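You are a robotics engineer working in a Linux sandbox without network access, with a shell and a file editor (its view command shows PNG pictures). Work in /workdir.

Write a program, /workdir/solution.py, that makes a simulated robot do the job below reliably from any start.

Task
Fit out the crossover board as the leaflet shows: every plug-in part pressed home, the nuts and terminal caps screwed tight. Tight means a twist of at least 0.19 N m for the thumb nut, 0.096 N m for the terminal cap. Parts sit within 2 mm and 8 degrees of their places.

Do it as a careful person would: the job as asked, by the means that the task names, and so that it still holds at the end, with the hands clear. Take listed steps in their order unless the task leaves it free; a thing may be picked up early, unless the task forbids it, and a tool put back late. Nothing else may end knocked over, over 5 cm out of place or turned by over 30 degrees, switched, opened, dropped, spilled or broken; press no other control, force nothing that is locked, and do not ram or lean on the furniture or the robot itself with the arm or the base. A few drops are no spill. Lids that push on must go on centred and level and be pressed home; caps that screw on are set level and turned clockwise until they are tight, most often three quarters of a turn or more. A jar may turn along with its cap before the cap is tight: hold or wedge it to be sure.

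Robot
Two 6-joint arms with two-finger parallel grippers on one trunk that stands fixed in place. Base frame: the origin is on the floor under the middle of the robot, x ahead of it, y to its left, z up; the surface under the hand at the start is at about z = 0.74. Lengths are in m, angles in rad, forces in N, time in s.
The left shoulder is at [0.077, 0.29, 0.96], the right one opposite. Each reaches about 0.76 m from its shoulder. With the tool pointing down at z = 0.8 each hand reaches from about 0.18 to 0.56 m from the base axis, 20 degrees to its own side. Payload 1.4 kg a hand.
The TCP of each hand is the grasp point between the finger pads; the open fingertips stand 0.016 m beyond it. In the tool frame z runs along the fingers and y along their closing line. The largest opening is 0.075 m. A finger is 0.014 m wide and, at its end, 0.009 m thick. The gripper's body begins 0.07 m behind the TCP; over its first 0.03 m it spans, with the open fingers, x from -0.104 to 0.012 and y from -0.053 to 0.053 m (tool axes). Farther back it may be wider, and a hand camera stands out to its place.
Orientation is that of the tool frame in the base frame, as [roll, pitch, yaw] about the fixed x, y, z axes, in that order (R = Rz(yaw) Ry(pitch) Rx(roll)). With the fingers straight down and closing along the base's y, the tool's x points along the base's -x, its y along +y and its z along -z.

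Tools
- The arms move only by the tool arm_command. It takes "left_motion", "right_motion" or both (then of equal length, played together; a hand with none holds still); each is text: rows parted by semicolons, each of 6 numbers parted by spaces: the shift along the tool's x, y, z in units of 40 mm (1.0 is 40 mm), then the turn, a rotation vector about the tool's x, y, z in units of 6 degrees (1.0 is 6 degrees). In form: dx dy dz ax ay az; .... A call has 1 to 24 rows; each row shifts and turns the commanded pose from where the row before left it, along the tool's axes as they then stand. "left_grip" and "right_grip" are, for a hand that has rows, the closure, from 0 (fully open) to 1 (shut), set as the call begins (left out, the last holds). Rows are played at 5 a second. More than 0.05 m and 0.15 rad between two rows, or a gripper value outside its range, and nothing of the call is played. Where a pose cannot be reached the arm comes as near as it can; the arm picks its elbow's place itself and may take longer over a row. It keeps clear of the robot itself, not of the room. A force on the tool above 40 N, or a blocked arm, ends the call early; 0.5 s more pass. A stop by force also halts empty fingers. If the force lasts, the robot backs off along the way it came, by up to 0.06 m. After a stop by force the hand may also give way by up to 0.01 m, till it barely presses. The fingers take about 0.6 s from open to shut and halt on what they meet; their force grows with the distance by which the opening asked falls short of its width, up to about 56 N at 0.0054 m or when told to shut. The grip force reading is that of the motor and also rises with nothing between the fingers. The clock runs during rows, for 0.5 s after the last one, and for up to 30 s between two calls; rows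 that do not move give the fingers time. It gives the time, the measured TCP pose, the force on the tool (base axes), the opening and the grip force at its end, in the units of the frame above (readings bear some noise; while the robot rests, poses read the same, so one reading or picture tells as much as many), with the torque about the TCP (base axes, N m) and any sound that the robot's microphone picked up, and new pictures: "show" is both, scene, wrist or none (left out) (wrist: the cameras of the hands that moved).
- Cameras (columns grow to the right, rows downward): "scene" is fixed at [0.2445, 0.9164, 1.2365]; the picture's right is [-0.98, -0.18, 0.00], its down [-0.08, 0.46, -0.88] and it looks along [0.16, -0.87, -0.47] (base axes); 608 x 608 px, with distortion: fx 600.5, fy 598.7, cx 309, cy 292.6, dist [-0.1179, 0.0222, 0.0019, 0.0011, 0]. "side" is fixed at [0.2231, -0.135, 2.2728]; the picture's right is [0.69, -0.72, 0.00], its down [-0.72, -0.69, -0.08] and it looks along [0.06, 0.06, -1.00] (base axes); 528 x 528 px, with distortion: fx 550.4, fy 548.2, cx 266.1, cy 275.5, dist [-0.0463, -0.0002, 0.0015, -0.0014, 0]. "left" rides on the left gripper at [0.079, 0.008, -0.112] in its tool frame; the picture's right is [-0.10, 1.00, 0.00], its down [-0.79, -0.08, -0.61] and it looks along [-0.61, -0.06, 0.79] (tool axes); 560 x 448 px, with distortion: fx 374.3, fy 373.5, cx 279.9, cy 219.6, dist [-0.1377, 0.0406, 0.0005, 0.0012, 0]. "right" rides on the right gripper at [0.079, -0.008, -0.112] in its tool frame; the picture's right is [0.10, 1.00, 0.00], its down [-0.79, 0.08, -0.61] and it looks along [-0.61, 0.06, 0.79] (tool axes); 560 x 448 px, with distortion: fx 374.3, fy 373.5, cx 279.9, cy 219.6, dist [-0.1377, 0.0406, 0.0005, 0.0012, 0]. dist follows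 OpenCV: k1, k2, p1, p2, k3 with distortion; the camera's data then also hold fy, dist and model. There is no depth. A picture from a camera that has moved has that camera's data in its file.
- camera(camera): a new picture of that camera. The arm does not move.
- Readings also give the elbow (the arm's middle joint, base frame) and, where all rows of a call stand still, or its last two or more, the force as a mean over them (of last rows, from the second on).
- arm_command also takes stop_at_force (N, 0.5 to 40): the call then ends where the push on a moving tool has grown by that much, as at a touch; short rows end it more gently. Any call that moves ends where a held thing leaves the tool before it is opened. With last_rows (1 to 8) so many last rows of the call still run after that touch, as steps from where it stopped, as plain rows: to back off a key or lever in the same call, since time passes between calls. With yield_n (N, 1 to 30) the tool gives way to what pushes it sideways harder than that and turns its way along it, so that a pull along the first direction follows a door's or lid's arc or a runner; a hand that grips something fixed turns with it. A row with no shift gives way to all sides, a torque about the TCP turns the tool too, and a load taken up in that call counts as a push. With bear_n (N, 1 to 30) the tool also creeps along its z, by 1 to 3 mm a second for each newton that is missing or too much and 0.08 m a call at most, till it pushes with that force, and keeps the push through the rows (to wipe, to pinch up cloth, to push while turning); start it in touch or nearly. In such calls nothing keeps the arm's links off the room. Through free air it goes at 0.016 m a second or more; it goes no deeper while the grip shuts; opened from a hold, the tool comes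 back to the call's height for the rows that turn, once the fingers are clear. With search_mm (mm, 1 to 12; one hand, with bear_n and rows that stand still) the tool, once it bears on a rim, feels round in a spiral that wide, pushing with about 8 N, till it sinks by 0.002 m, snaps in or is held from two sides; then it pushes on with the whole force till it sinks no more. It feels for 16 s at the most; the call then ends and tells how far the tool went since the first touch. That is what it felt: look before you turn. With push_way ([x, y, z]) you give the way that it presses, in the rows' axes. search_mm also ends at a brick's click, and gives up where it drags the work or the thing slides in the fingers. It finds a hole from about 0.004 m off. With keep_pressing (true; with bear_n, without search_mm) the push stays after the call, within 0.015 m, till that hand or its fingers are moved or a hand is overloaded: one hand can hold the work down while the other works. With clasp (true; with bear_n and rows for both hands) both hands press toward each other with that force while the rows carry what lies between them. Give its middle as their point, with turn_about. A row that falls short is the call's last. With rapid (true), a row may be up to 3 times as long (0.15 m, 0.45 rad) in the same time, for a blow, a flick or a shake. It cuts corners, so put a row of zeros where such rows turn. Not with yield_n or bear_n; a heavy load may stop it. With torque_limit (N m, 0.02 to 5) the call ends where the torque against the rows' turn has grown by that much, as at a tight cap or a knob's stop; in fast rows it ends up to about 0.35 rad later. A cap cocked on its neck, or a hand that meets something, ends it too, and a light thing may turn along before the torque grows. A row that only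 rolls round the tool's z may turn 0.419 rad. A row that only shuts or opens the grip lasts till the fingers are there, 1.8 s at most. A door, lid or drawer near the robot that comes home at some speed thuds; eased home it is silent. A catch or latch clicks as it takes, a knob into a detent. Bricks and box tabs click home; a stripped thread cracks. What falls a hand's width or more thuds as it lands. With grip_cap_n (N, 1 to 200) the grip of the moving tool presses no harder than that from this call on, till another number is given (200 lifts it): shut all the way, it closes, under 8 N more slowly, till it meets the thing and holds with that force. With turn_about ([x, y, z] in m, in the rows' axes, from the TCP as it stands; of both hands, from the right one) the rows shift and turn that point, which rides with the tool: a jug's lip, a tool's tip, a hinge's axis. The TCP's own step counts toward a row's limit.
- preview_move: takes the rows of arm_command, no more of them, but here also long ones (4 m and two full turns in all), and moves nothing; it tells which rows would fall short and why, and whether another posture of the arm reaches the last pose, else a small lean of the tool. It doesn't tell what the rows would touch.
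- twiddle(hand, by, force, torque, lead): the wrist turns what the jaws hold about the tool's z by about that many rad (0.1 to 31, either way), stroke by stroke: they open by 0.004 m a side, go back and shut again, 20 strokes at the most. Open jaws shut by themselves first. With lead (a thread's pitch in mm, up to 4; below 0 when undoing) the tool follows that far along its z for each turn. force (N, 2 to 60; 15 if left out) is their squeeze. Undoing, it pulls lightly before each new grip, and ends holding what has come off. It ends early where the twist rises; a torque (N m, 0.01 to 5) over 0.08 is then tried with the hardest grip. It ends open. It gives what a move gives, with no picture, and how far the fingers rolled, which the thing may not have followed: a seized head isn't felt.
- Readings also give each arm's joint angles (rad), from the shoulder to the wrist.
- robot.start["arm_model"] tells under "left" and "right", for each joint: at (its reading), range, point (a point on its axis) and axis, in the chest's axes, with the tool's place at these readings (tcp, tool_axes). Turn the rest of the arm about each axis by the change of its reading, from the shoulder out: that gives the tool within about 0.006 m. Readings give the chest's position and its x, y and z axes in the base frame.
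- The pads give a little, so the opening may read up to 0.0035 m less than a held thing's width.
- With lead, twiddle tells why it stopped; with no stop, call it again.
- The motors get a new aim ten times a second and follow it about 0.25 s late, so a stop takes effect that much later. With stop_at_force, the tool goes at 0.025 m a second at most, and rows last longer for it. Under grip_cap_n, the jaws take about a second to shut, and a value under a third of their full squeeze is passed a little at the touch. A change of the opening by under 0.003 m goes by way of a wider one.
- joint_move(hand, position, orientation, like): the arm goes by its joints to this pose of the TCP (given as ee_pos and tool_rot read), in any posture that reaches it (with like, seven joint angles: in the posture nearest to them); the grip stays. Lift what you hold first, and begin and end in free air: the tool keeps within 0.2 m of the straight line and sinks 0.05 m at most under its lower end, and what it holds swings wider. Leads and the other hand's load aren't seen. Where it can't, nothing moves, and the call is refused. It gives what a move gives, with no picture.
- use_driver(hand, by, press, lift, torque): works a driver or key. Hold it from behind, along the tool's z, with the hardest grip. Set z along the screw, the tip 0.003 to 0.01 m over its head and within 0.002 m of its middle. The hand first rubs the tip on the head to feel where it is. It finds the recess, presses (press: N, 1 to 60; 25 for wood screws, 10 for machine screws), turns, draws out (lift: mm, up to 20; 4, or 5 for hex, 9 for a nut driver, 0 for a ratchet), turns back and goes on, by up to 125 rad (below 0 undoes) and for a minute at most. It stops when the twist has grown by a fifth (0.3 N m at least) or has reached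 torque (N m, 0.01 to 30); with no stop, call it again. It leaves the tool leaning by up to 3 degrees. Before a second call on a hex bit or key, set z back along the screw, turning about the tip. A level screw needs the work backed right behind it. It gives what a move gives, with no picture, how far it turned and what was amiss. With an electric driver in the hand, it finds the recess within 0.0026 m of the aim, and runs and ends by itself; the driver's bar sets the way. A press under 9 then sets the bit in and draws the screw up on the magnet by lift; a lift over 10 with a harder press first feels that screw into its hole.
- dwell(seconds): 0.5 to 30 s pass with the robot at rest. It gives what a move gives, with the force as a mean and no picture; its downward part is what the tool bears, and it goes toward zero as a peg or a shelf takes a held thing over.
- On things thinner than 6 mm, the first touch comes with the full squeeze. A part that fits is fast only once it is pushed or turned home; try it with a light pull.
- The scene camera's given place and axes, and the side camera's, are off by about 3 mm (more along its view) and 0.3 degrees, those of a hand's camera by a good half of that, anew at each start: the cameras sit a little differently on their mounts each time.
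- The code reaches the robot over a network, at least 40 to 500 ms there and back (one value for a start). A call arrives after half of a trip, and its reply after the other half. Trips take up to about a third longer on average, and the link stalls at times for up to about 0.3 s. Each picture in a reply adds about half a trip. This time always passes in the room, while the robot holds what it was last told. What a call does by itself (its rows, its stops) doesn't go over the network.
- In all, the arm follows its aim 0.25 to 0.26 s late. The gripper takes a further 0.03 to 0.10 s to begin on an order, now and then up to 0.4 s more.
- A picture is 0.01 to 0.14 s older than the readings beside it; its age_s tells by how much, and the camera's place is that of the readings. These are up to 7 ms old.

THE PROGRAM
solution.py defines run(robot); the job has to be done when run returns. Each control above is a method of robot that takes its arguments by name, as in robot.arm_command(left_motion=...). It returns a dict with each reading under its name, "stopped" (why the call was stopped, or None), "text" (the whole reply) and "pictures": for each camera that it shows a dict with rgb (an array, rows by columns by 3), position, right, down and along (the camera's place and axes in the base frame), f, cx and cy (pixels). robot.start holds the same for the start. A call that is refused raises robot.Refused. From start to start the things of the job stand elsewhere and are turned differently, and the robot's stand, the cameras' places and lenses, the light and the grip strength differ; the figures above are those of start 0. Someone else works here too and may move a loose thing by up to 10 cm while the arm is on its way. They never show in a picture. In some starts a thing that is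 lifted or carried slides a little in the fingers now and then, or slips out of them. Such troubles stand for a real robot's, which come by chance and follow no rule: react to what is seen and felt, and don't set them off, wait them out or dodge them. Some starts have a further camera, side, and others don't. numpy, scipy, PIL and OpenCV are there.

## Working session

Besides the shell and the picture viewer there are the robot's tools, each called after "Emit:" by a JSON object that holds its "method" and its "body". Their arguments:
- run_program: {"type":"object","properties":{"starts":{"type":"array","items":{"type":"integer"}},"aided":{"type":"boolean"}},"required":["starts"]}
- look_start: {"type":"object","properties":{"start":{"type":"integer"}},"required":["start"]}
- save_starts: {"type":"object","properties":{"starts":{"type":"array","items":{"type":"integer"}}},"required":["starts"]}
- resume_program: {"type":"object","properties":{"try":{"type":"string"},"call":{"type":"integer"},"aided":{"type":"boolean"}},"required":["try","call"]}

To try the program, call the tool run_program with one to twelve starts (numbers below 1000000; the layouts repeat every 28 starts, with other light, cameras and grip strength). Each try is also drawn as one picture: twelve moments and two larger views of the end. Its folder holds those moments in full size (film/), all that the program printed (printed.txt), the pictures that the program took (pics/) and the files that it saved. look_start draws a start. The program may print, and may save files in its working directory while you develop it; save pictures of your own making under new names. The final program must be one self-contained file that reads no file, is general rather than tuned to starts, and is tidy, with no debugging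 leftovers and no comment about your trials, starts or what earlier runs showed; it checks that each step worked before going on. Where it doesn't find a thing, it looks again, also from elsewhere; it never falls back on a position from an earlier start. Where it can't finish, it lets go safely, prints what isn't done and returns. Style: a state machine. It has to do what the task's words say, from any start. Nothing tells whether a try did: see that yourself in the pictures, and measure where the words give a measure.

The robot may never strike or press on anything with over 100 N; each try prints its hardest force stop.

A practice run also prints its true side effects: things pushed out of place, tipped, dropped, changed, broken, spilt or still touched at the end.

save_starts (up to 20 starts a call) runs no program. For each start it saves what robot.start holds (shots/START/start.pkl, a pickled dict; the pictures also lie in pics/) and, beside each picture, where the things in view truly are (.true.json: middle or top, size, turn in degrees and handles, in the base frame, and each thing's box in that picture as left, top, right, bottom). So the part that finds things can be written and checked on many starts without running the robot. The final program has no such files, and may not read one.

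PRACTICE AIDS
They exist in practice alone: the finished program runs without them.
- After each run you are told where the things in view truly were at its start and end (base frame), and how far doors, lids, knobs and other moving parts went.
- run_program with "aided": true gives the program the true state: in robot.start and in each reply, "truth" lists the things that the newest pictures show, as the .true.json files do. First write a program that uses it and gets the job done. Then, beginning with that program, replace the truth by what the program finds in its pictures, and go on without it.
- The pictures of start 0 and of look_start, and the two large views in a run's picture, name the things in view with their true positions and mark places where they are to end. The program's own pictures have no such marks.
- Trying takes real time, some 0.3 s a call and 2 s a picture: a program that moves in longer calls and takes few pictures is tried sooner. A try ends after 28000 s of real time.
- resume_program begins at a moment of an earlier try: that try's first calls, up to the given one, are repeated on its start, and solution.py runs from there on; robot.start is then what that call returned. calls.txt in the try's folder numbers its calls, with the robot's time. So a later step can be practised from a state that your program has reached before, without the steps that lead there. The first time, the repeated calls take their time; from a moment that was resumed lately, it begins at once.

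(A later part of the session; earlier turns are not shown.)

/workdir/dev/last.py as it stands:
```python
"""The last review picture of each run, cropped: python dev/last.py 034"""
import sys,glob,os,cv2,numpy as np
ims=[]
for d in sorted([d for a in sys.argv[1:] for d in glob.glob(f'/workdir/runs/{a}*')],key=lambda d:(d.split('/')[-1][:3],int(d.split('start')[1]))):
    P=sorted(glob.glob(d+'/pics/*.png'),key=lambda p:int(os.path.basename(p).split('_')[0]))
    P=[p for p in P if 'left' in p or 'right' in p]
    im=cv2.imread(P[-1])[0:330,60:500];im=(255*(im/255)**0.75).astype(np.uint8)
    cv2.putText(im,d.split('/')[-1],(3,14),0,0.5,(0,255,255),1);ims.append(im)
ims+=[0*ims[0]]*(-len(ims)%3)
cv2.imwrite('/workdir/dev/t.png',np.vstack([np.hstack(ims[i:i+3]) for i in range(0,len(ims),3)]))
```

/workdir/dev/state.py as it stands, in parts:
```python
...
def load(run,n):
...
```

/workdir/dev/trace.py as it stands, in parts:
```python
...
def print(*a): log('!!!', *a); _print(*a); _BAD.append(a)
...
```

View /workdir/dev/t.png

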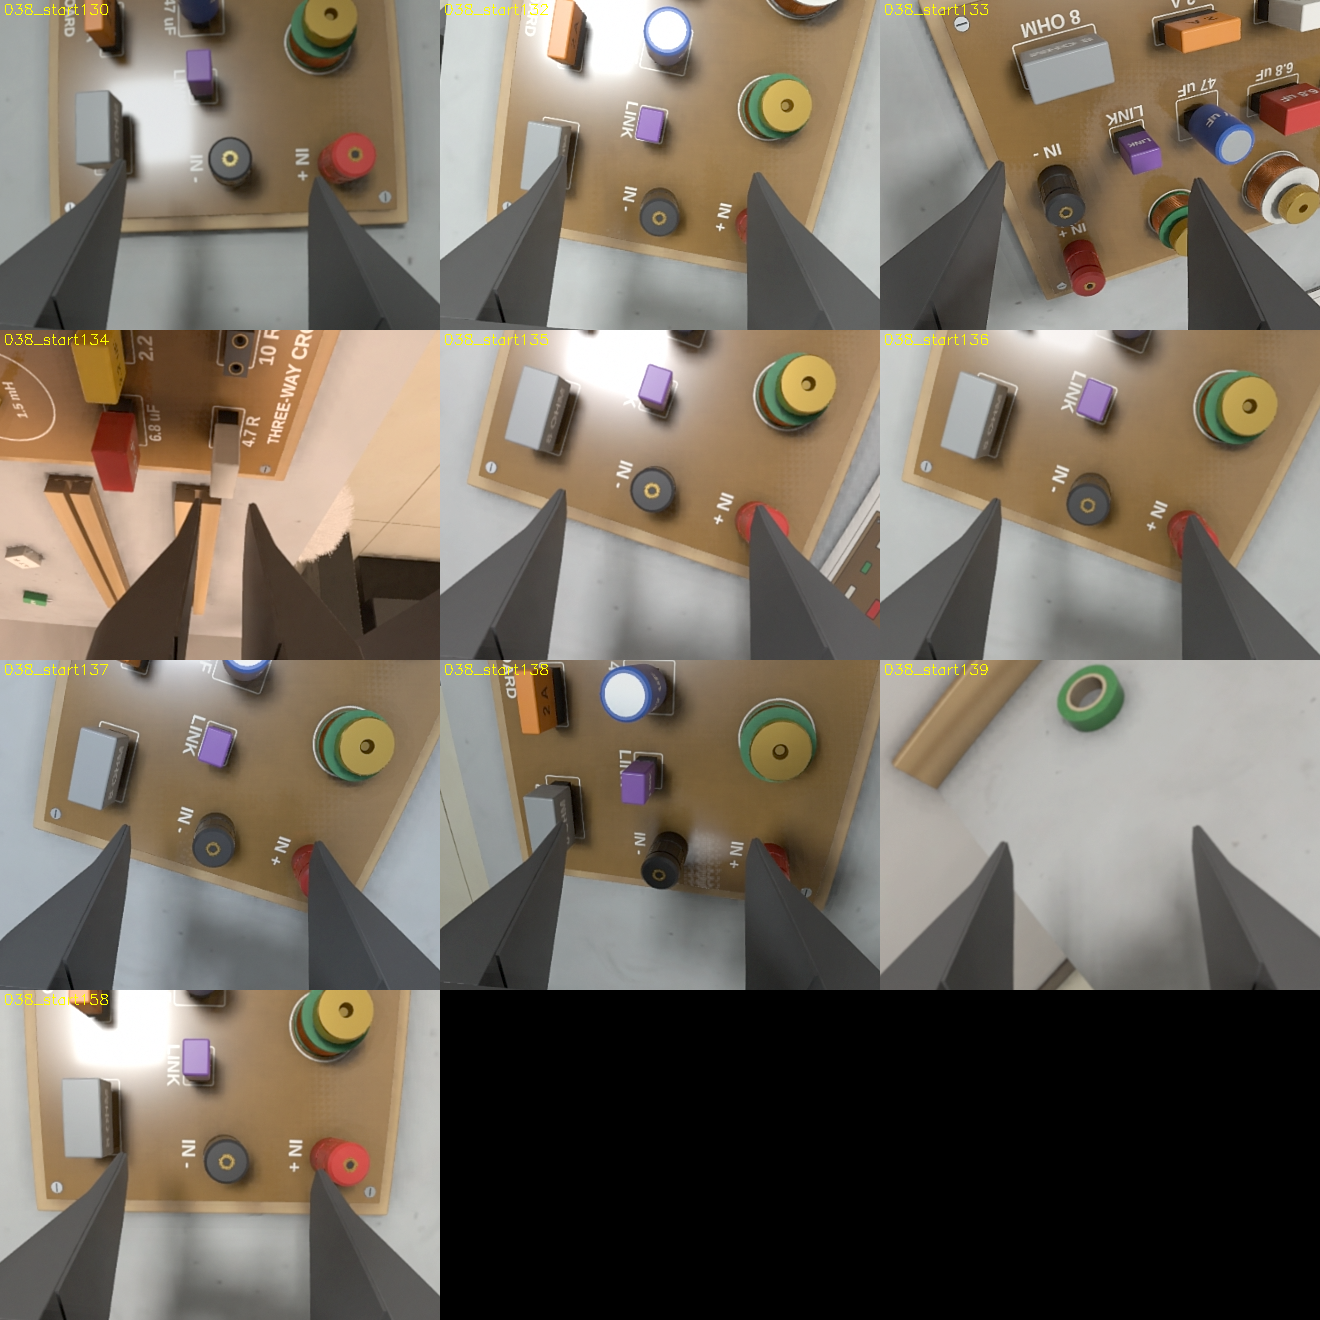

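Emit:
{"method": "run_program", "body": {"starts": [134,140,141,142,143,144,145,146,147,148,149,150], "aided": true}}

```text
start 134: the program ran to its end; ended at 2037 s after 810 calls; force stops 0; side effects: none; picture: runs/039_start134/film.png
truly, at the start (base frame, m): large coil middle [0.401, -0.354, 0.753], turned -154.0 degrees; medium coil middle [0.454, -0.444, 0.751], turned 177.0 degrees; small coil middle [0.419, -0.276, 0.749], turned 93.0 degrees; film capacitor middle [0.397, 0.116, 0.748], turned -148.0 degrees; box capacitor middle [0.59, 0.109, 0.746], turned 178.0 degrees; film capacitor middle [0.493, 0.153, 0.748], turned -100.0 degrees; can capacitor middle [0.299, 0.452, 0.751], turned 0.0 degrees; cement resistor middle [0.52, 0.237, 0.746], turned 114.0 degrees; power resistor middle [0.555, 0.371, 0.746], turned 70.0 degrees; cement resistor middle [0.385, 0.348, 0.746], turned 41.0 degrees; tweeter fuse middle [0.634, 0.278, 0.745], turned 42.0 degrees; link plug middle [0.443, 0.088, 0.751], turned -179.0 degrees; load plug middle [0.532, 0.051, 0.749], turned -126.0 degrees; thumb nut middle [0.321, -0.276, 0.746], turned -54.0 degrees; thumb nut middle [0.327, -0.491, 0.746], turned 160.0 degrees; thumb nut middle [0.395, -0.483, 0.746], turned 132.0 degrees
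truly, at the end (base frame, m): large coil middle [0.454, 0.025, 0.769], turned -87.0 degrees; medium coil middle [0.454, -0.06, 0.767], turned -138.0 degrees; small coil middle [0.454, -0.135, 0.765], turned -94.0 degrees; film capacitor middle [0.39, 0.035, 0.774], turned -90.0 degrees; box capacitor middle [0.39, -0.015, 0.771], turned -90.0 degrees; film capacitor middle [0.39, -0.065, 0.774], turned 90.0 degrees; can capacitor middle [0.39, -0.115, 0.777], turned -90.0 degrees; cement resistor middle [0.338, -0.065, 0.774], turned 90.0 degrees; power resistor middle [0.338, -0.015, 0.776], turned 90.0 degrees; cement resistor middle [0.338, 0.035, 0.774], turned 90.0 degrees; tweeter fuse middle [0.338, -0.12, 0.771], turned 90.0 degrees; link plug middle [0.39, -0.158, 0.772], turned 90.0 degrees; load plug middle [0.338, -0.185, 0.772], turned 90.0 degrees; thumb nut middle [0.455, -0.135, 0.78], turned 52.0 degrees; thumb nut middle [0.455, 0.025, 0.788], turned -155.0 degrees; thumb nut middle [0.455, -0.06, 0.784], turned -32.0 degrees
PICK: a move was stopped in row 5 (right hand): the held thing left the tool; the commanded pose is now the measured one

start 140: the program ran to its end; ended at 2158 s after 887 calls; force stops 0; side effects: none; picture: runs/039_start140/film.png
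truly, at the start (base frame, m): large coil middle [0.317, -0.516, 0.753], turned -157.0 degrees; medium coil middle [0.599, -0.279, 0.751], turned -36.0 degrees; small coil middle [0.274, 0.015, 0.749], turned 57.0 degrees; film capacitor middle [0.568, 0.109, 0.748], turned -114.0 degrees; box capacitor middle [0.404, 0.336, 0.746], turned 35.0 degrees; film capacitor middle [0.309, 0.472, 0.748], turned -93.0 degrees; can capacitor middle [0.298, 0.167, 0.751], turned 23.0 degrees; cement resistor middle [0.555, 0.01, 0.746], turned 111.0 degrees; power resistor middle [0.485, 0.428, 0.746], turned 67.0 degrees; cement resistor middle [0.286, 0.251, 0.746], turned -66.0 degrees; tweeter fuse middle [0.496, 0.342, 0.745], turned -126.0 degrees; link plug middle [0.573, 0.217, 0.746], turned 45.0 degrees; load plug middle [0.354, 0.142, 0.764], turned -105.0 degrees; thumb nut middle [0.522, -0.435, 0.746], turned 71.0 degrees; thumb nut middle [0.33, -0.271, 0.746], turned -98.0 degrees; thumb nut middle [0.457, -0.222, 0.746], turned 87.0 degrees
truly, at the end (base frame, m): large coil middle [0.455, 0.075, 0.769], turned -127.0 degrees; medium coil middle [0.455, -0.011, 0.767], turned 1.0 degrees; small coil middle [0.454, -0.086, 0.765], turned -167.0 degrees; film capacitor middle [0.39, 0.084, 0.774], turned 90.0 degrees; box capacitor middle [0.39, 0.035, 0.771], turned -90.0 degrees; film capacitor middle [0.39, -0.015, 0.774], turned -90.0 degrees; can capacitor middle [0.39, -0.065, 0.777], turned 90.0 degrees; cement resistor middle [0.338, -0.015, 0.774], turned -90.0 degrees; power resistor middle [0.338, 0.035, 0.776], turned 90.0 degrees; cement resistor middle [0.338, 0.085, 0.774], turned 90.0 degrees; tweeter fuse middle [0.338, -0.07, 0.771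], turned 90.0 degrees; link plug middle [0.39, -0.108, 0.772], turned 90.0 degrees; load plug middle [0.338, -0.135, 0.772], turned -90.0 degrees; thumb nut middle [0.455, -0.01, 0.784], turned -169.0 degrees; thumb nut middle [0.455, 0.075, 0.788], turned -95.0 degrees; thumb nut middle [0.455, -0.085, 0.78], turned -111.0 degrees
PICK: the fingers have missed the load plug
PICK: the load plug cannot be reached
PICK: the fingers have missed the load plug
PICK: the load plug cannot be reached
REVIEW: the box capacitor is not in its place

start 141: the program ran to its end; ended at 2109 s after 852 calls; force stops 0; side effects: none; picture: runs/039_start141/film.png
truly, at the start (base frame, m): large coil middle [0.419, -0.329, 0.753], turned 83.0 degrees; medium coil middle [0.589, -0.353, 0.751], turned -110.0 degrees; small coil middle [0.587, -0.143, 0.749], turned 42.0 degrees; film capacitor middle [0.584, 0.251, 0.748], turned -80.0 degrees; box capacitor middle [0.607, 0.047, 0.746], turned -113.0 degrees; film capacitor middle [0.68, 0.489, 0.748], turned 12.0 degrees; can capacitor middle [0.505, 0.193, 0.761], turned 155.0 degrees; cement resistor middle [0.436, 0.421, 0.746], turned 83.0 degrees; power resistor middle [0.349, 0.415, 0.746], turned -105.0 degrees; cement resistor middle [0.666, 0.325, 0.746], turned 62.0 degrees; tweeter fuse middle [0.351, 0.229, 0.745], turned -128.0 degrees; link plug middle [0.602, 0.501, 0.746], turned 162.0 degrees; load plug middle [0.538, 0.464, 0.749], turned -98.0 degrees; thumb nut middle [0.364, -0.187, 0.746], turned -165.0 degrees; thumb nut middle [0.36, -0.417, 0.746], turned 17.0 degrees; thumb nut middle [0.483, -0.212, 0.746], turned -106.0 degrees
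truly, at the end (base frame, m): large coil middle [0.505, 0.125, 0.769], turned -172.0 degrees; medium coil middle [0.504, 0.04, 0.767], turned -71.0 degrees; small coil middle [0.506, -0.035, 0.765], turned 58.0 degrees; film capacitor middle [0.44, 0.135, 0.774], turned -90.0 degrees; box capacitor middle [0.44, 0.085, 0.771], turned 90.0 degrees; film capacitor middle [0.44, 0.035, 0.774], turned 90.0 degrees; can capacitor middle [0.44, -0.015, 0.777], turned 90.0 degrees; cement resistor middle [0.388, 0.135, 0.774], turned -90.0 degrees; power resistor middle [0.388, 0.085, 0.776], turned -90.0 degrees; cement resistor middle [0.388, 0.035, 0.774], turned -90.0 degrees; tweeter fuse middle [0.388, -0.02, 0.771], turned 90.0 degrees; link plug middle [0.44, -0.058, 0.772], turned 90.0 degrees; load plug middle [0.388, -0.085, 0.772], turned 90.0 degrees; thumb nut middle [0.505, -0.035, 0.78], turned -167.0 degrees; thumb nut middle [0.505, 0.04, 0.784], turned 161.0 degrees; thumb nut middle [0.505, 0.125, 0.788], turned 4.0 degrees

start 142: the program ran to its end; ended at 2327 s after 886 calls; force stops 0; side effects: none; picture: runs/039_start142/film.png
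truly, at the start (base frame, m): large coil middle [0.409, -0.268, 0.753], turned 164.0 degrees; medium coil middle [0.572, -0.288, 0.751], turned 22.0 degrees; small coil middle [0.502, -0.419, 0.749], turned -24.0 degrees; film capacitor middle [0.627, -0.077, 0.748], turned 13.0 degrees; box capacitor middle [0.395, 0.359, 0.746], turned 70.0 degrees; film capacitor middle [0.4, 0.501, 0.748], turned -164.0 degrees; can capacitor middle [0.607, 0.274, 0.751], turned -3.0 degrees; cement resistor middle [0.392, 0.298, 0.746], turned 131.0 degrees; power resistor middle [0.674, 0.361, 0.746], turned 142.0 degrees; cement resistor middle [0.499, 0.457, 0.746], turned 48.0 degrees; tweeter fuse middle [0.639, 0.185, 0.745], turned 25.0 degrees; link plug middle [0.501, 0.175, 0.746], turned 48.0 degrees; load plug middle [0.36, 0.122, 0.749], turned -84.0 degrees; thumb nut middle [0.456, -0.353, 0.746], turned -61.0 degrees; thumb nut middle [0.386, -0.506, 0.746], turned 79.0 degrees; thumb nut middle [0.577, -0.204, 0.746], turned 79.0 degrees
truly, at the end (base frame, m): large coil middle [0.555, 0.075, 0.769], turned -113.0 degrees; medium coil middle [0.556, -0.01, 0.767], turned 60.0 degrees; small coil middle [0.554, -0.085, 0.765], turned -1.0 degrees; film capacitor middle [0.49, 0.085, 0.774], turned -90.0 degrees; box capacitor middle [0.49, 0.035, 0.771], turned -90.0 degrees; film capacitor middle [0.49, -0.015, 0.774], turned 90.0 degrees; can capacitor middle [0.49, -0.065, 0.777], turned -90.0 degrees; cement resistor middle [0.438, 0.085, 0.774], turned -90.0 degrees; power resistor middle [0.438, 0.035, 0.776], turned 90.0 degrees; cement resistor middle [0.438, -0.015, 0.774], turned 90.0 degrees; tweeter fuse middle [0.438, -0.07, 0.771], turned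 -90.0 degrees; link plug middle [0.49, -0.108, 0.772], turned -90.0 degrees; load plug middle [0.438, -0.135, 0.772], turned 90.0 degrees; thumb nut middle [0.555, -0.085, 0.78], turned -25.0 degrees; thumb nut middle [0.555, 0.075, 0.788], turned -29.0 degrees; thumb nut middle [0.555, -0.01, 0.784], turned 50.0 degrees

start 143: the program ran to its end; ended at 1967 s after 852 calls; force stops 0; side effects: none; picture: runs/039_start143/film.png
truly, at the start (base frame, m): large coil middle [0.64, -0.314, 0.753], turned 80.0 degrees; medium coil middle [0.544, -0.162, 0.751], turned 134.0 degrees; small coil middle [0.44, -0.32, 0.749], turned 53.0 degrees; film capacitor middle [0.513, 0.195, 0.748], turned -33.0 degrees; box capacitor middle [0.278, -0.05, 0.746], turned 92.0 degrees; film capacitor middle [0.341, 0.517, 0.748], turned 28.0 degrees; can capacitor middle [0.299, 0.28, 0.751], turned 27.0 degrees; cement resistor middle [0.591, 0.22, 0.746], turned -61.0 degrees; power resistor middle [0.557, 0.418, 0.746], turned 30.0 degrees; cement resistor middle [0.405, 0.17, 0.746], turned -21.0 degrees; tweeter fuse middle [0.295, 0.366, 0.745], turned -21.0 degrees; link plug middle [0.514, 0.318, 0.746], turned -35.0 degrees; load plug middle [0.273, 0.049, 0.749], turned -173.0 degrees; thumb nut middle [0.539, -0.014, 0.746], turned -122.0 degrees; thumb nut middle [0.446, -0.224, 0.746], turned 32.0 degrees; thumb nut middle [0.374, -0.271, 0.746], turned 76.0 degrees
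truly, at the end (base frame, m): large coil middle [0.455, 0.075, 0.769], turned 141.0 degrees; medium coil middle [0.455, -0.01, 0.767], turned 172.0 degrees; small coil middle [0.455, -0.086, 0.765], turned -82.0 degrees; film capacitor middle [0.39, 0.085, 0.774], turned 90.0 degrees; box capacitor middle [0.39, 0.035, 0.771], turned -90.0 degrees; film capacitor middle [0.39, -0.015, 0.774], turned -90.0 degrees; can capacitor middle [0.39, -0.065, 0.777], turned 90.0 degrees; cement resistor middle [0.338, 0.085, 0.774], turned -90.0 degrees; power resistor middle [0.338, 0.035, 0.776], turned -90.0 degrees; cement resistor middle [0.338, -0.015, 0.774], turned 90.0 degrees; tweeter fuse middle [0.338, -0.07, 0.771], turned -90.0 degrees; link plug middle [0.39, -0.108, 0.772], turned 90.0 degrees; load plug middle [0.338, -0.135, 0.772], turned -90.0 degrees; thumb nut middle [0.455, 0.075, 0.788], turned -74.0 degrees; thumb nut middle [0.455, -0.01, 0.784], turned 92.0 degrees; thumb nut middle [0.455, -0.085, 0.78], turned 101.0 degrees

start 144: the program ran to its end; ended at 2261 s after 848 calls; force stops 0; side effects: none; picture: runs/039_start144/film.png
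truly, at the start (base frame, m): large coil middle [0.426, -0.529, 0.753], turned -43.0 degrees; medium coil middle [0.317, -0.309, 0.751], turned -30.0 degrees; small coil middle [0.516, -0.502, 0.749], turned -76.0 degrees; film capacitor middle [0.592, 0.182, 0.748], turned 82.0 degrees; box capacitor middle [0.32, 0.346, 0.746], turned -122.0 degrees; film capacitor middle [0.535, 0.133, 0.748], turned 73.0 degrees; can capacitor middle [0.62, 0.237, 0.751], turned 6.0 degrees; cement resistor middle [0.345, 0.246, 0.746], turned 22.0 degrees; power resistor middle [0.316, 0.094, 0.746], turned -80.0 degrees; cement resistor middle [0.57, 0.309, 0.746], turned 154.0 degrees; tweeter fuse middle [0.342, 0.147, 0.745], turned -93.0 degrees; link plug middle [0.595, -0.002, 0.746], turned 160.0 degrees; load plug middle [0.327, -0.167, 0.749], turned -175.0 degrees; thumb nut middle [0.327, -0.08, 0.746], turned 158.0 degrees; thumb nut middle [0.414, -0.279, 0.746], turned 13.0 degrees; thumb nut middle [0.348, -0.421, 0.746], turned -27.0 degrees
truly, at the end (base frame, m): large coil middle [0.504, 0.025, 0.769], turned -21.0 degrees; medium coil middle [0.504, -0.061, 0.767], turned -120.0 degrees; small coil middle [0.505, -0.135, 0.765], turned -32.0 degrees; film capacitor middle [0.44, 0.035, 0.774], turned 90.0 degrees; box capacitor middle [0.44, -0.015, 0.771], turned 90.0 degrees; film capacitor middle [0.44, -0.065, 0.773], turned 90.0 degrees; can capacitor middle [0.44, -0.115, 0.777], turned -90.0 degrees; cement resistor middle [0.388, -0.065, 0.774], turned -90.0 degrees; power resistor middle [0.388, -0.015, 0.776], turned -90.0 degrees; cement resistor middle [0.388, 0.035, 0.774], turned -90.0 degrees; tweeter fuse middle [0.388, -0.12, 0.771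], turned 90.0 degrees; link plug middle [0.44, -0.158, 0.772], turned 90.0 degrees; load plug middle [0.388, -0.185, 0.772], turned -90.0 degrees; thumb nut middle [0.505, -0.135, 0.78], turned -113.0 degrees; thumb nut middle [0.505, 0.025, 0.788], turned 131.0 degrees; thumb nut middle [0.505, -0.06, 0.784], turned 13.0 degrees
FIT: the can capacitor does not go in
PICK: the fingers have missed the load plug

start 145: the program ran to its end; ended at 2092 s after 866 calls; force stops 0; side effects: none; picture: runs/039_start145/film.png
truly, at the start (base frame, m): large coil middle [0.424, -0.6, 0.753], turned -139.0 degrees; medium coil middle [0.428, -0.453, 0.751], turned -34.0 degrees; small coil middle [0.51, -0.399, 0.749], turned 171.0 degrees; film capacitor middle [0.584, -0.056, 0.748], turned 174.0 degrees; box capacitor middle [0.618, 0.024, 0.746], turned 59.0 degrees; film capacitor middle [0.537, 0.096, 0.748], turned 2.0 degrees; can capacitor middle [0.582, 0.339, 0.751], turned 40.0 degrees; cement resistor middle [0.517, 0.427, 0.746], turned -165.0 degrees; power resistor middle [0.338, 0.203, 0.746], turned 49.0 degrees; cement resistor middle [0.367, 0.095, 0.75], turned 3.0 degrees; tweeter fuse middle [0.593, 0.195, 0.745], turned 179.0 degrees; link plug middle [0.341, 0.302, 0.746], turned 136.0 degrees; load plug middle [0.325, -0.034, 0.749], turned 85.0 degrees; thumb nut middle [0.362, -0.359, 0.746], turned 75.0 degrees; thumb nut middle [0.498, -0.297, 0.746], turned -4.0 degrees; thumb nut middle [0.588, -0.265, 0.746], turned -127.0 degrees
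truly, at the end (base frame, m): large coil middle [0.504, 0.025, 0.769], turned 154.0 degrees; medium coil middle [0.504, -0.06, 0.767], turned 47.0 degrees; small coil middle [0.504, -0.135, 0.765], turned -145.0 degrees; film capacitor middle [0.44, -0.065, 0.774], turned 90.0 degrees; box capacitor middle [0.44, -0.015, 0.771], turned 90.0 degrees; film capacitor middle [0.44, 0.035, 0.774], turned 90.0 degrees; can capacitor middle [0.44, -0.115, 0.777], turned 90.0 degrees; cement resistor middle [0.388, 0.035, 0.774], turned 90.0 degrees; power resistor middle [0.388, -0.015, 0.776], turned 90.0 degrees; cement resistor middle [0.388, -0.065, 0.774], turned 90.0 degrees; tweeter fuse middle [0.388, -0.12, 0.771], turned 90.0 degrees; link plug middle [0.44, -0.158, 0.772], turned -90.0 degrees; load plug middle [0.388, -0.185, 0.772], turned -90.0 degrees; thumb nut middle [0.505, -0.135, 0.78], turned 115.0 degrees; thumb nut middle [0.505, 0.025, 0.788], turned 11.0 degrees; thumb nut middle [0.505, -0.06, 0.784], turned -54.0 degrees
FIT: the black terminal cap has moved in the fingers
FIT: the cement resistor has moved in the fingers

start 146: the program ran to its end; ended at 1997 s after 816 calls; force stops 0; side effects: none; picture: runs/039_start146/film.png
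truly, at the start (base frame, m): large coil middle [0.458, -0.332, 0.753], turned -93.0 degrees; medium coil middle [0.265, -0.172, 0.751], turned -29.0 degrees; small coil middle [0.706, -0.35, 0.749], turned -54.0 degrees; film capacitor middle [0.529, -0.037, 0.748], turned 106.0 degrees; box capacitor middle [0.295, 0.18, 0.746], turned -132.0 degrees; film capacitor middle [0.286, 0.264, 0.748], turned -19.0 degrees; can capacitor middle [0.493, 0.266, 0.751], turned -5.0 degrees; cement resistor middle [0.543, 0.309, 0.746], turned 121.0 degrees; power resistor middle [0.502, 0.398, 0.746], turned -4.0 degrees; cement resistor middle [0.288, 0.122, 0.746], turned 155.0 degrees; tweeter fuse middle [0.559, 0.41, 0.745], turned 166.0 degrees; link plug middle [0.625, 0.206, 0.746], turned 95.0 degrees; load plug middle [0.492, 0.106, 0.749], turned -31.0 degrees; thumb nut middle [0.361, -0.275, 0.746], turned 3.0 degrees; thumb nut middle [0.535, -0.312, 0.746], turned -10.0 degrees; thumb nut middle [0.388, -0.53, 0.746], turned 137.0 degrees
truly, at the end (base frame, m): large coil middle [0.455, 0.024, 0.769], turned 146.0 degrees; medium coil middle [0.455, -0.061, 0.767], turned -104.0 degrees; small coil middle [0.455, -0.136, 0.765], turned 6.0 degrees; film capacitor middle [0.39, 0.035, 0.774], turned -90.0 degrees; box capacitor middle [0.39, -0.015, 0.771], turned -90.0 degrees; film capacitor middle [0.39, -0.066, 0.774], turned 90.0 degrees; can capacitor middle [0.39, -0.115, 0.777], turned 90.0 degrees; cement resistor middle [0.338, 0.035, 0.774], turned 90.0 degrees; power resistor middle [0.338, -0.015, 0.776], turned 90.0 degrees; cement resistor middle [0.338, -0.065, 0.774], turned 90.0 degrees; tweeter fuse middle [0.338, -0.12, 0.771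], turned 90.0 degrees; link plug middle [0.39, -0.158, 0.772], turned 90.0 degrees; load plug middle [0.338, -0.185, 0.773], turned 90.0 degrees; thumb nut middle [0.455, -0.06, 0.784], turned 109.0 degrees; thumb nut middle [0.455, 0.025, 0.788], turned 70.0 degrees; thumb nut middle [0.455, -0.135, 0.78], turned -9.0 degrees
EXAMINE: a move was stopped in row 18 (right hand): the arm was blocked; the commanded pose is now the measured one
DECIDE: a move was stopped in row 2 (right hand): the arm was blocked; the commanded pose is now the measured one
EXAMINE: a move was stopped in row 13 (right hand): the arm was blocked; the commanded pose is now the measured one
DECIDE: a move was stopped in row 4 (right hand): the arm was blocked; the commanded pose is now the measured one
DECIDE: a move was stopped in row 7 (right hand): the arm was blocked; the commanded pose is now the measured one

start 147: the program ran to its end; ended at 2247 s after 963 calls; force stops 0; side effects: none; picture: runs/039_start147/film.png
truly, at the start (base frame, m): large coil middle [0.457, -0.242, 0.753], turned 9.0 degrees; medium coil middle [0.656, -0.281, 0.751], turned 164.0 degrees; small coil middle [0.375, 0.022, 0.749], turned -68.0 degrees; film capacitor middle [0.666, 0.414, 0.748], turned 73.0 degrees; box capacitor middle [0.506, 0.325, 0.746], turned 177.0 degrees; film capacitor middle [0.607, 0.279, 0.748], turned 47.0 degrees; can capacitor middle [0.407, 0.204, 0.751], turned -131.0 degrees; cement resistor middle [0.622, 0.206, 0.746], turned 134.0 degrees; power resistor middle [0.709, 0.332, 0.746], turned 143.0 degrees; cement resistor middle [0.485, 0.245, 0.746], turned 97.0 degrees; tweeter fuse middle [0.391, 0.267, 0.745], turned -39.0 degrees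; link plug middle [0.392, 0.452, 0.746], turned 165.0 degrees; load plug middle [0.498, 0.511, 0.749], turned 77.0 degrees; thumb nut middle [0.464, -0.424, 0.746], turned 127.0 degrees; thumb nut middle [0.619, -0.018, 0.746], turned 42.0 degrees; thumb nut middle [0.456, -0.153, 0.746], turned -163.0 degrees
truly, at the end (base frame, m): large coil middle [0.554, 0.125, 0.769], turned 76.0 degrees; medium coil middle [0.556, 0.04, 0.767], turned -152.0 degrees; small coil middle [0.555, -0.035, 0.765], turned -38.0 degrees; film capacitor middle [0.49, 0.135, 0.774], turned 90.0 degrees; box capacitor middle [0.49, 0.085, 0.771], turned 90.0 degrees; film capacitor middle [0.49, 0.035, 0.774], turned -90.0 degrees; can capacitor middle [0.49, -0.015, 0.777], turned -90.0 degrees; cement resistor middle [0.438, 0.035, 0.774], turned -90.0 degrees; power resistor middle [0.438, 0.085, 0.776], turned -90.0 degrees; cement resistor middle [0.438, 0.135, 0.774], turned -90.0 degrees; tweeter fuse middle [0.438, -0.02, 0.771], turned -90.0 degrees; link plug middle [0.49, -0.058, 0.772], turned -90.0 degrees; load plug middle [0.438, -0.085, 0.772], turned 90.0 degrees; thumb nut middle [0.555, 0.04, 0.784], turned 66.0 degrees; thumb nut middle [0.555, 0.125, 0.788], turned 70.0 degrees; thumb nut middle [0.555, -0.035, 0.78], turned 148.0 degrees

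start 148: the program ran to its end; ended at 1998 s after 828 calls; force stops 0; side effects: none; picture: runs/039_start148/film.png
truly, at the start (base frame, m): large coil middle [0.413, -0.33, 0.753], turned -55.0 degrees; medium coil middle [0.362, -0.428, 0.751], turned -95.0 degrees; small coil middle [0.595, -0.045, 0.749], turned -113.0 degrees; film capacitor middle [0.588, 0.444, 0.748], turned 68.0 degrees; box capacitor middle [0.596, 0.194, 0.746], turned 88.0 degrees; film capacitor middle [0.328, 0.134, 0.755], turned -152.0 degrees; can capacitor middle [0.529, 0.283, 0.751], turned 147.0 degrees; cement resistor middle [0.347, 0.229, 0.746], turned 60.0 degrees; power resistor middle [0.614, 0.141, 0.746], turned 5.0 degrees; cement resistor middle [0.589, 0.263, 0.746], turned 94.0 degrees; tweeter fuse middle [0.628, 0.316, 0.745], turned 99.0 degrees; link plug middle [0.329, -0.026, 0.746], turned 27.0 degrees; load plug middle [0.473, 0.503, 0.749], turned -113.0 degrees; thumb nut middle [0.547, -0.243, 0.746], turned -54.0 degrees; thumb nut middle [0.633, -0.283, 0.746], turned 119.0 degrees; thumb nut middle [0.566, -0.476, 0.746], turned 89.0 degrees
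truly, at the end (base frame, m): large coil middle [0.504, 0.075, 0.769], turned -62.0 degrees; medium coil middle [0.505, -0.01, 0.767], turned 10.0 degrees; small coil middle [0.506, -0.085, 0.765], turned -121.0 degrees; film capacitor middle [0.44, -0.015, 0.774], turned 90.0 degrees; box capacitor middle [0.44, 0.035, 0.771], turned -90.0 degrees; film capacitor middle [0.44, 0.085, 0.774], turned 90.0 degrees; can capacitor middle [0.44, -0.065, 0.777], turned 90.0 degrees; cement resistor middle [0.388, -0.015, 0.774], turned -90.0 degrees; power resistor middle [0.388, 0.035, 0.776], turned -90.0 degrees; cement resistor middle [0.388, 0.085, 0.774], turned -90.0 degrees; tweeter fuse middle [0.388, -0.07, 0.771], turned 90.0 degrees; link plug middle [0.44, -0.108, 0.772], turned -90.0 degrees; load plug middle [0.388, -0.135, 0.772], turned -90.0 degrees; thumb nut middle [0.505, 0.075, 0.788], turned 37.0 degrees; thumb nut middle [0.505, -0.085, 0.78], turned -176.0 degrees; thumb nut middle [0.505, -0.01, 0.784], turned 172.0 degrees

start 149: the program ran to its end; ended at 2011 s after 795 calls; force stops 0; side effects: none; picture: runs/039_start149/film.png
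truly, at the start (base frame, m): large coil middle [0.412, -0.185, 0.753], turned -46.0 degrees; medium coil middle [0.324, -0.223, 0.751], turned 78.0 degrees; small coil middle [0.534, -0.208, 0.749], turned 29.0 degrees; film capacitor middle [0.23, 0.318, 0.748], turned -59.0 degrees; box capacitor middle [0.484, 0.3, 0.746], turned 160.0 degrees; film capacitor middle [0.256, 0.363, 0.748], turned -13.0 degrees; can capacitor middle [0.334, 0.294, 0.751], turned -23.0 degrees; cement resistor middle [0.539, 0.185, 0.746], turned -167.0 degrees; power resistor middle [0.514, 0.426, 0.746], turned -131.0 degrees; cement resistor middle [0.243, 0.241, 0.746], turned 95.0 degrees; tweeter fuse middle [0.429, 0.322, 0.745], turned -121.0 degrees; link plug middle [0.464, 0.597, 0.746], turned -73.0 degrees; load plug middle [0.215, 0.037, 0.749], turned 130.0 degrees; thumb nut middle [0.313, -0.104, 0.746], turned -146.0 degrees; thumb nut middle [0.298, -0.4, 0.746], turned 172.0 degrees; thumb nut middle [0.518, 0.113, 0.746], turned 165.0 degrees
truly, at the end (base frame, m): large coil middle [0.405, 0.174, 0.769], turned -68.0 degrees; medium coil middle [0.405, 0.09, 0.767], turned -88.0 degrees; small coil middle [0.404, 0.015, 0.765], turned 60.0 degrees; film capacitor middle [0.34, 0.185, 0.774], turned -90.0 degrees; box capacitor middle [0.34, 0.135, 0.771], turned 90.0 degrees; film capacitor middle [0.34, 0.085, 0.774], turned 90.0 degrees; can capacitor middle [0.34, 0.035, 0.777], turned -90.0 degrees; cement resistor middle [0.288, 0.185, 0.774], turned 90.0 degrees; power resistor middle [0.288, 0.135, 0.776], turned 90.0 degrees; cement resistor middle [0.288, 0.085, 0.774], turned 90.0 degrees; tweeter fuse middle [0.288, 0.03, 0.771], turned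 90.0 degrees; link plug middle [0.34, -0.008, 0.772], turned 90.0 degrees; load plug middle [0.288, -0.035, 0.772], turned -90.0 degrees; thumb nut middle [0.405, 0.175, 0.788], turned -5.0 degrees; thumb nut middle [0.405, 0.015, 0.78], turned -116.0 degrees; thumb nut middle [0.405, 0.09, 0.784], turned -29.0 degrees

start 150: the program ran to its end; ended at 1981 s after 833 calls; force stops 1, the hardest at 40 N; side effects: none; picture: runs/039_start150/film.png
truly, at the start (base frame, m): large coil middle [0.374, -0.375, 0.753], turned 108.0 degrees; medium coil middle [0.264, -0.33, 0.751], turned -146.0 degrees; small coil middle [0.288, -0.145, 0.749], turned 31.0 degrees; film capacitor middle [0.253, 0.419, 0.748], turned -171.0 degrees; box capacitor middle [0.49, 0.469, 0.746], turned -170.0 degrees; film capacitor middle [0.258, 0.35, 0.748], turned -106.0 degrees; can capacitor middle [0.493, 0.57, 0.751], turned -99.0 degrees; cement resistor middle [0.511, 0.363, 0.746], turned -85.0 degrees; power resistor middle [0.298, 0.646, 0.746], turned -132.0 degrees; cement resistor middle [0.36, 0.285, 0.755], turned 180.0 degrees; tweeter fuse middle [0.487, 0.304, 0.745], turned 100.0 degrees; link plug middle [0.342, 0.588, 0.746], turned -90.0 degrees; load plug middle [0.263, 0.504, 0.749], turned -93.0 degrees; thumb nut middle [0.444, -0.12, 0.746], turned 36.0 degrees; thumb nut middle [0.323, -0.074, 0.746], turned -22.0 degrees; thumb nut middle [0.51, 0.078, 0.746], turned -45.0 degrees
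truly, at the end (base frame, m): large coil middle [0.405, 0.225, 0.769], turned 124.0 degrees; medium coil middle [0.405, 0.14, 0.767], turned -33.0 degrees; small coil middle [0.405, 0.066, 0.765], turned -120.0 degrees; film capacitor middle [0.34, 0.235, 0.774], turned -90.0 degrees; box capacitor middle [0.34, 0.185, 0.771], turned 90.0 degrees; film capacitor middle [0.34, 0.135, 0.774], turned 90.0 degrees; can capacitor middle [0.34, 0.085, 0.777], turned -90.0 degrees; cement resistor middle [0.288, 0.235, 0.774], turned -90.0 degrees; power resistor middle [0.288, 0.185, 0.776], turned -90.0 degrees; cement resistor middle [0.288, 0.135, 0.774], turned 90.0 degrees; tweeter fuse middle [0.288, 0.08, 0.771], turned 90.0 degrees; link plug middle [0.34, 0.042, 0.772], turned 90.0 degrees; load plug middle [0.288, 0.015, 0.772], turned -90.0 degrees; thumb nut middle [0.405, 0.065, 0.78], turned 111.0 degrees; thumb nut middle [0.405, 0.14, 0.784], turned 151.0 degrees; thumb nut middle [0.405, 0.225, 0.788], turned -49.0 degrees
FIT: a move was stopped in row 5 (right hand): the force on the tool passed its limit at 40 N (the readings are from after the stop); the commanded pose is now the measured one
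```

```bash
cd /workdir && python dev/last.py 039; cat /tmp/t144.txt; python - <<'E'
import pickle,numpy as np
o=pickle.load(open('/tmp/t144.pkl','rb'))
from collections import defaultdict
d=defaultdict(list)
for f,k,s,b,a,g in o:
    if s>0.6: d[k].append((b,a))
for k,v in d.items():
    v=np.array(v);print(f'{k:20s}',len(v),'min',v.min(0).round(2),'mean',v.mean(0).round(2),'worst change',(v[:,1]-v[:,0]).min().round(2))
E
grep -n -B14 -A8 "^!!!" runs/039_start150/log.txt | cut -c1-170
```

```text
small coil           20 min [0.78 0.78] mean [0.87 0.87] worst change -0.0
thumb nut            67 min [0.48 0.65] mean [0.9 0.9] worst change -0.05
red terminal cap     15 min [0.72 0.72] mean [0.78 0.79] worst change -0.0
black terminal cap   16 min [0.41 0.41] mean [0.59 0.62] worst change -0.0
film capacitor       33 min [0.61 0.61] mean [0.83 0.84] worst change -0.04
box capacitor        18 min [0.57 0.58] mean [0.86 0.86] worst change -0.01
can capacitor        18 min [0.84 0.84] mean [0.91 0.91] worst change -0.0
large coil           21 min [0.15 0.3 ] mean [0.7  0.71] worst change -0.01
link plug            16 min [0.85 0.85] mean [0.88 0.88] worst change -0.01
cement resistor      32 min [0.44 0.44] mean [0.75 0.75] worst change -0.0
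power resistor       14 min [0.82 0.82] mean [0.86 0.86] worst change -0.01
tweeter fuse         18 min [0.3  0.29] mean [0.79 0.77] worst change -0.18
load plug            15 min [0.27 0.27] mean [0.45 0.45] worst change -0.01
medium coil          18 min [0.05 0.05] mean [0.51 0.52] worst change -0.0
216-    refit #394 0.82 [0.5, 0.1, -0.3, 0.0, 1.6, -0.0]
217-      hold 0.66   [-0.0, 0.0, -0.1, -0.0, -0.1, -0.0] TRUE [-0.5, -0.9, 1.0] yaw -0 tilt 63 vs 63
218-    refit #394 0.7 [-0.1, 0.2, -0.4, -0.8, 0.2, 0.4]
219-    settle #402 [-0.2, 1.1, 1.4]
220-    took #407 right [16.0, 16.0] 14.6
221-    refit #409 0.77 [-0.2, -0.2, 0.1, 1.6, 0.1, 0.1]
222-      hold 0.63   [-0.2, -0.2, 0.4, 0.3, 0.0, 0.1] TRUE [-0.6, -0.9, 0.8] yaw -1 tilt 63 vs 62
223-#409 t1184 cpu29 DECIDE 
224-#409 t1184 cpu29 FIT 
225-    refit #412 0.75 [0.2, -0.4, -0.2, 0.5, 0.0, -0.2]
226-      hold 0.7   [0.0, -0.0, -0.1, 0.2, -0.0, -0.0] TRUE [-0.8, -0.4, 1.3] yaw -1 tilt 1 vs 1
227-    hover right learned True trim [-0.3, -1.0, -0.1, 0.1, -0.0, -0.0] tool z [0.0, 0.57, -0.82]
228-    touch #413 aim [0.0, 0.0, 0.0] got [-0.1, 1.0, -0.1] z 6.7 TRUE [-0.8, -0.3, 1.8] yaw -1 tilt 0 vs 0
229-    #414 ['heard: snap'] stopped in row 5 (right hand): the force on the tool passed its limit at 40 N (the readings are from after the stop); the commanded pose is n
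230:!!! FIT: a move was stopped in row 5 (right hand): the force on the tool passed its limit at 40 N (the readings are from after the stop); the commanded pose is now th
231-#414 t1194 cpu29 RECOVER 
232-    #416 ['heard: pop'] 
233-#416 t1196 cpu29 EXAMINE 
234-    refit #419 0.77 [0.1, 0.7, 0.2, 1.4, -0.1, -0.1]
235-      hold 0.68   [0.1, -0.0, 0.2, 0.2, -0.0, -0.0] TRUE [0.9, -0.8, -0.0] yaw 0 tilt 55 vs 54
236-    refit #419 0.75 [-0.2, 0.6, 0.3, 0.7, -0.1, -0.6]
237-      top [3.0, -1.0]
238-    examined [0.1, -0.0, 0.2, 0.2, -0.0, -0.0]
```

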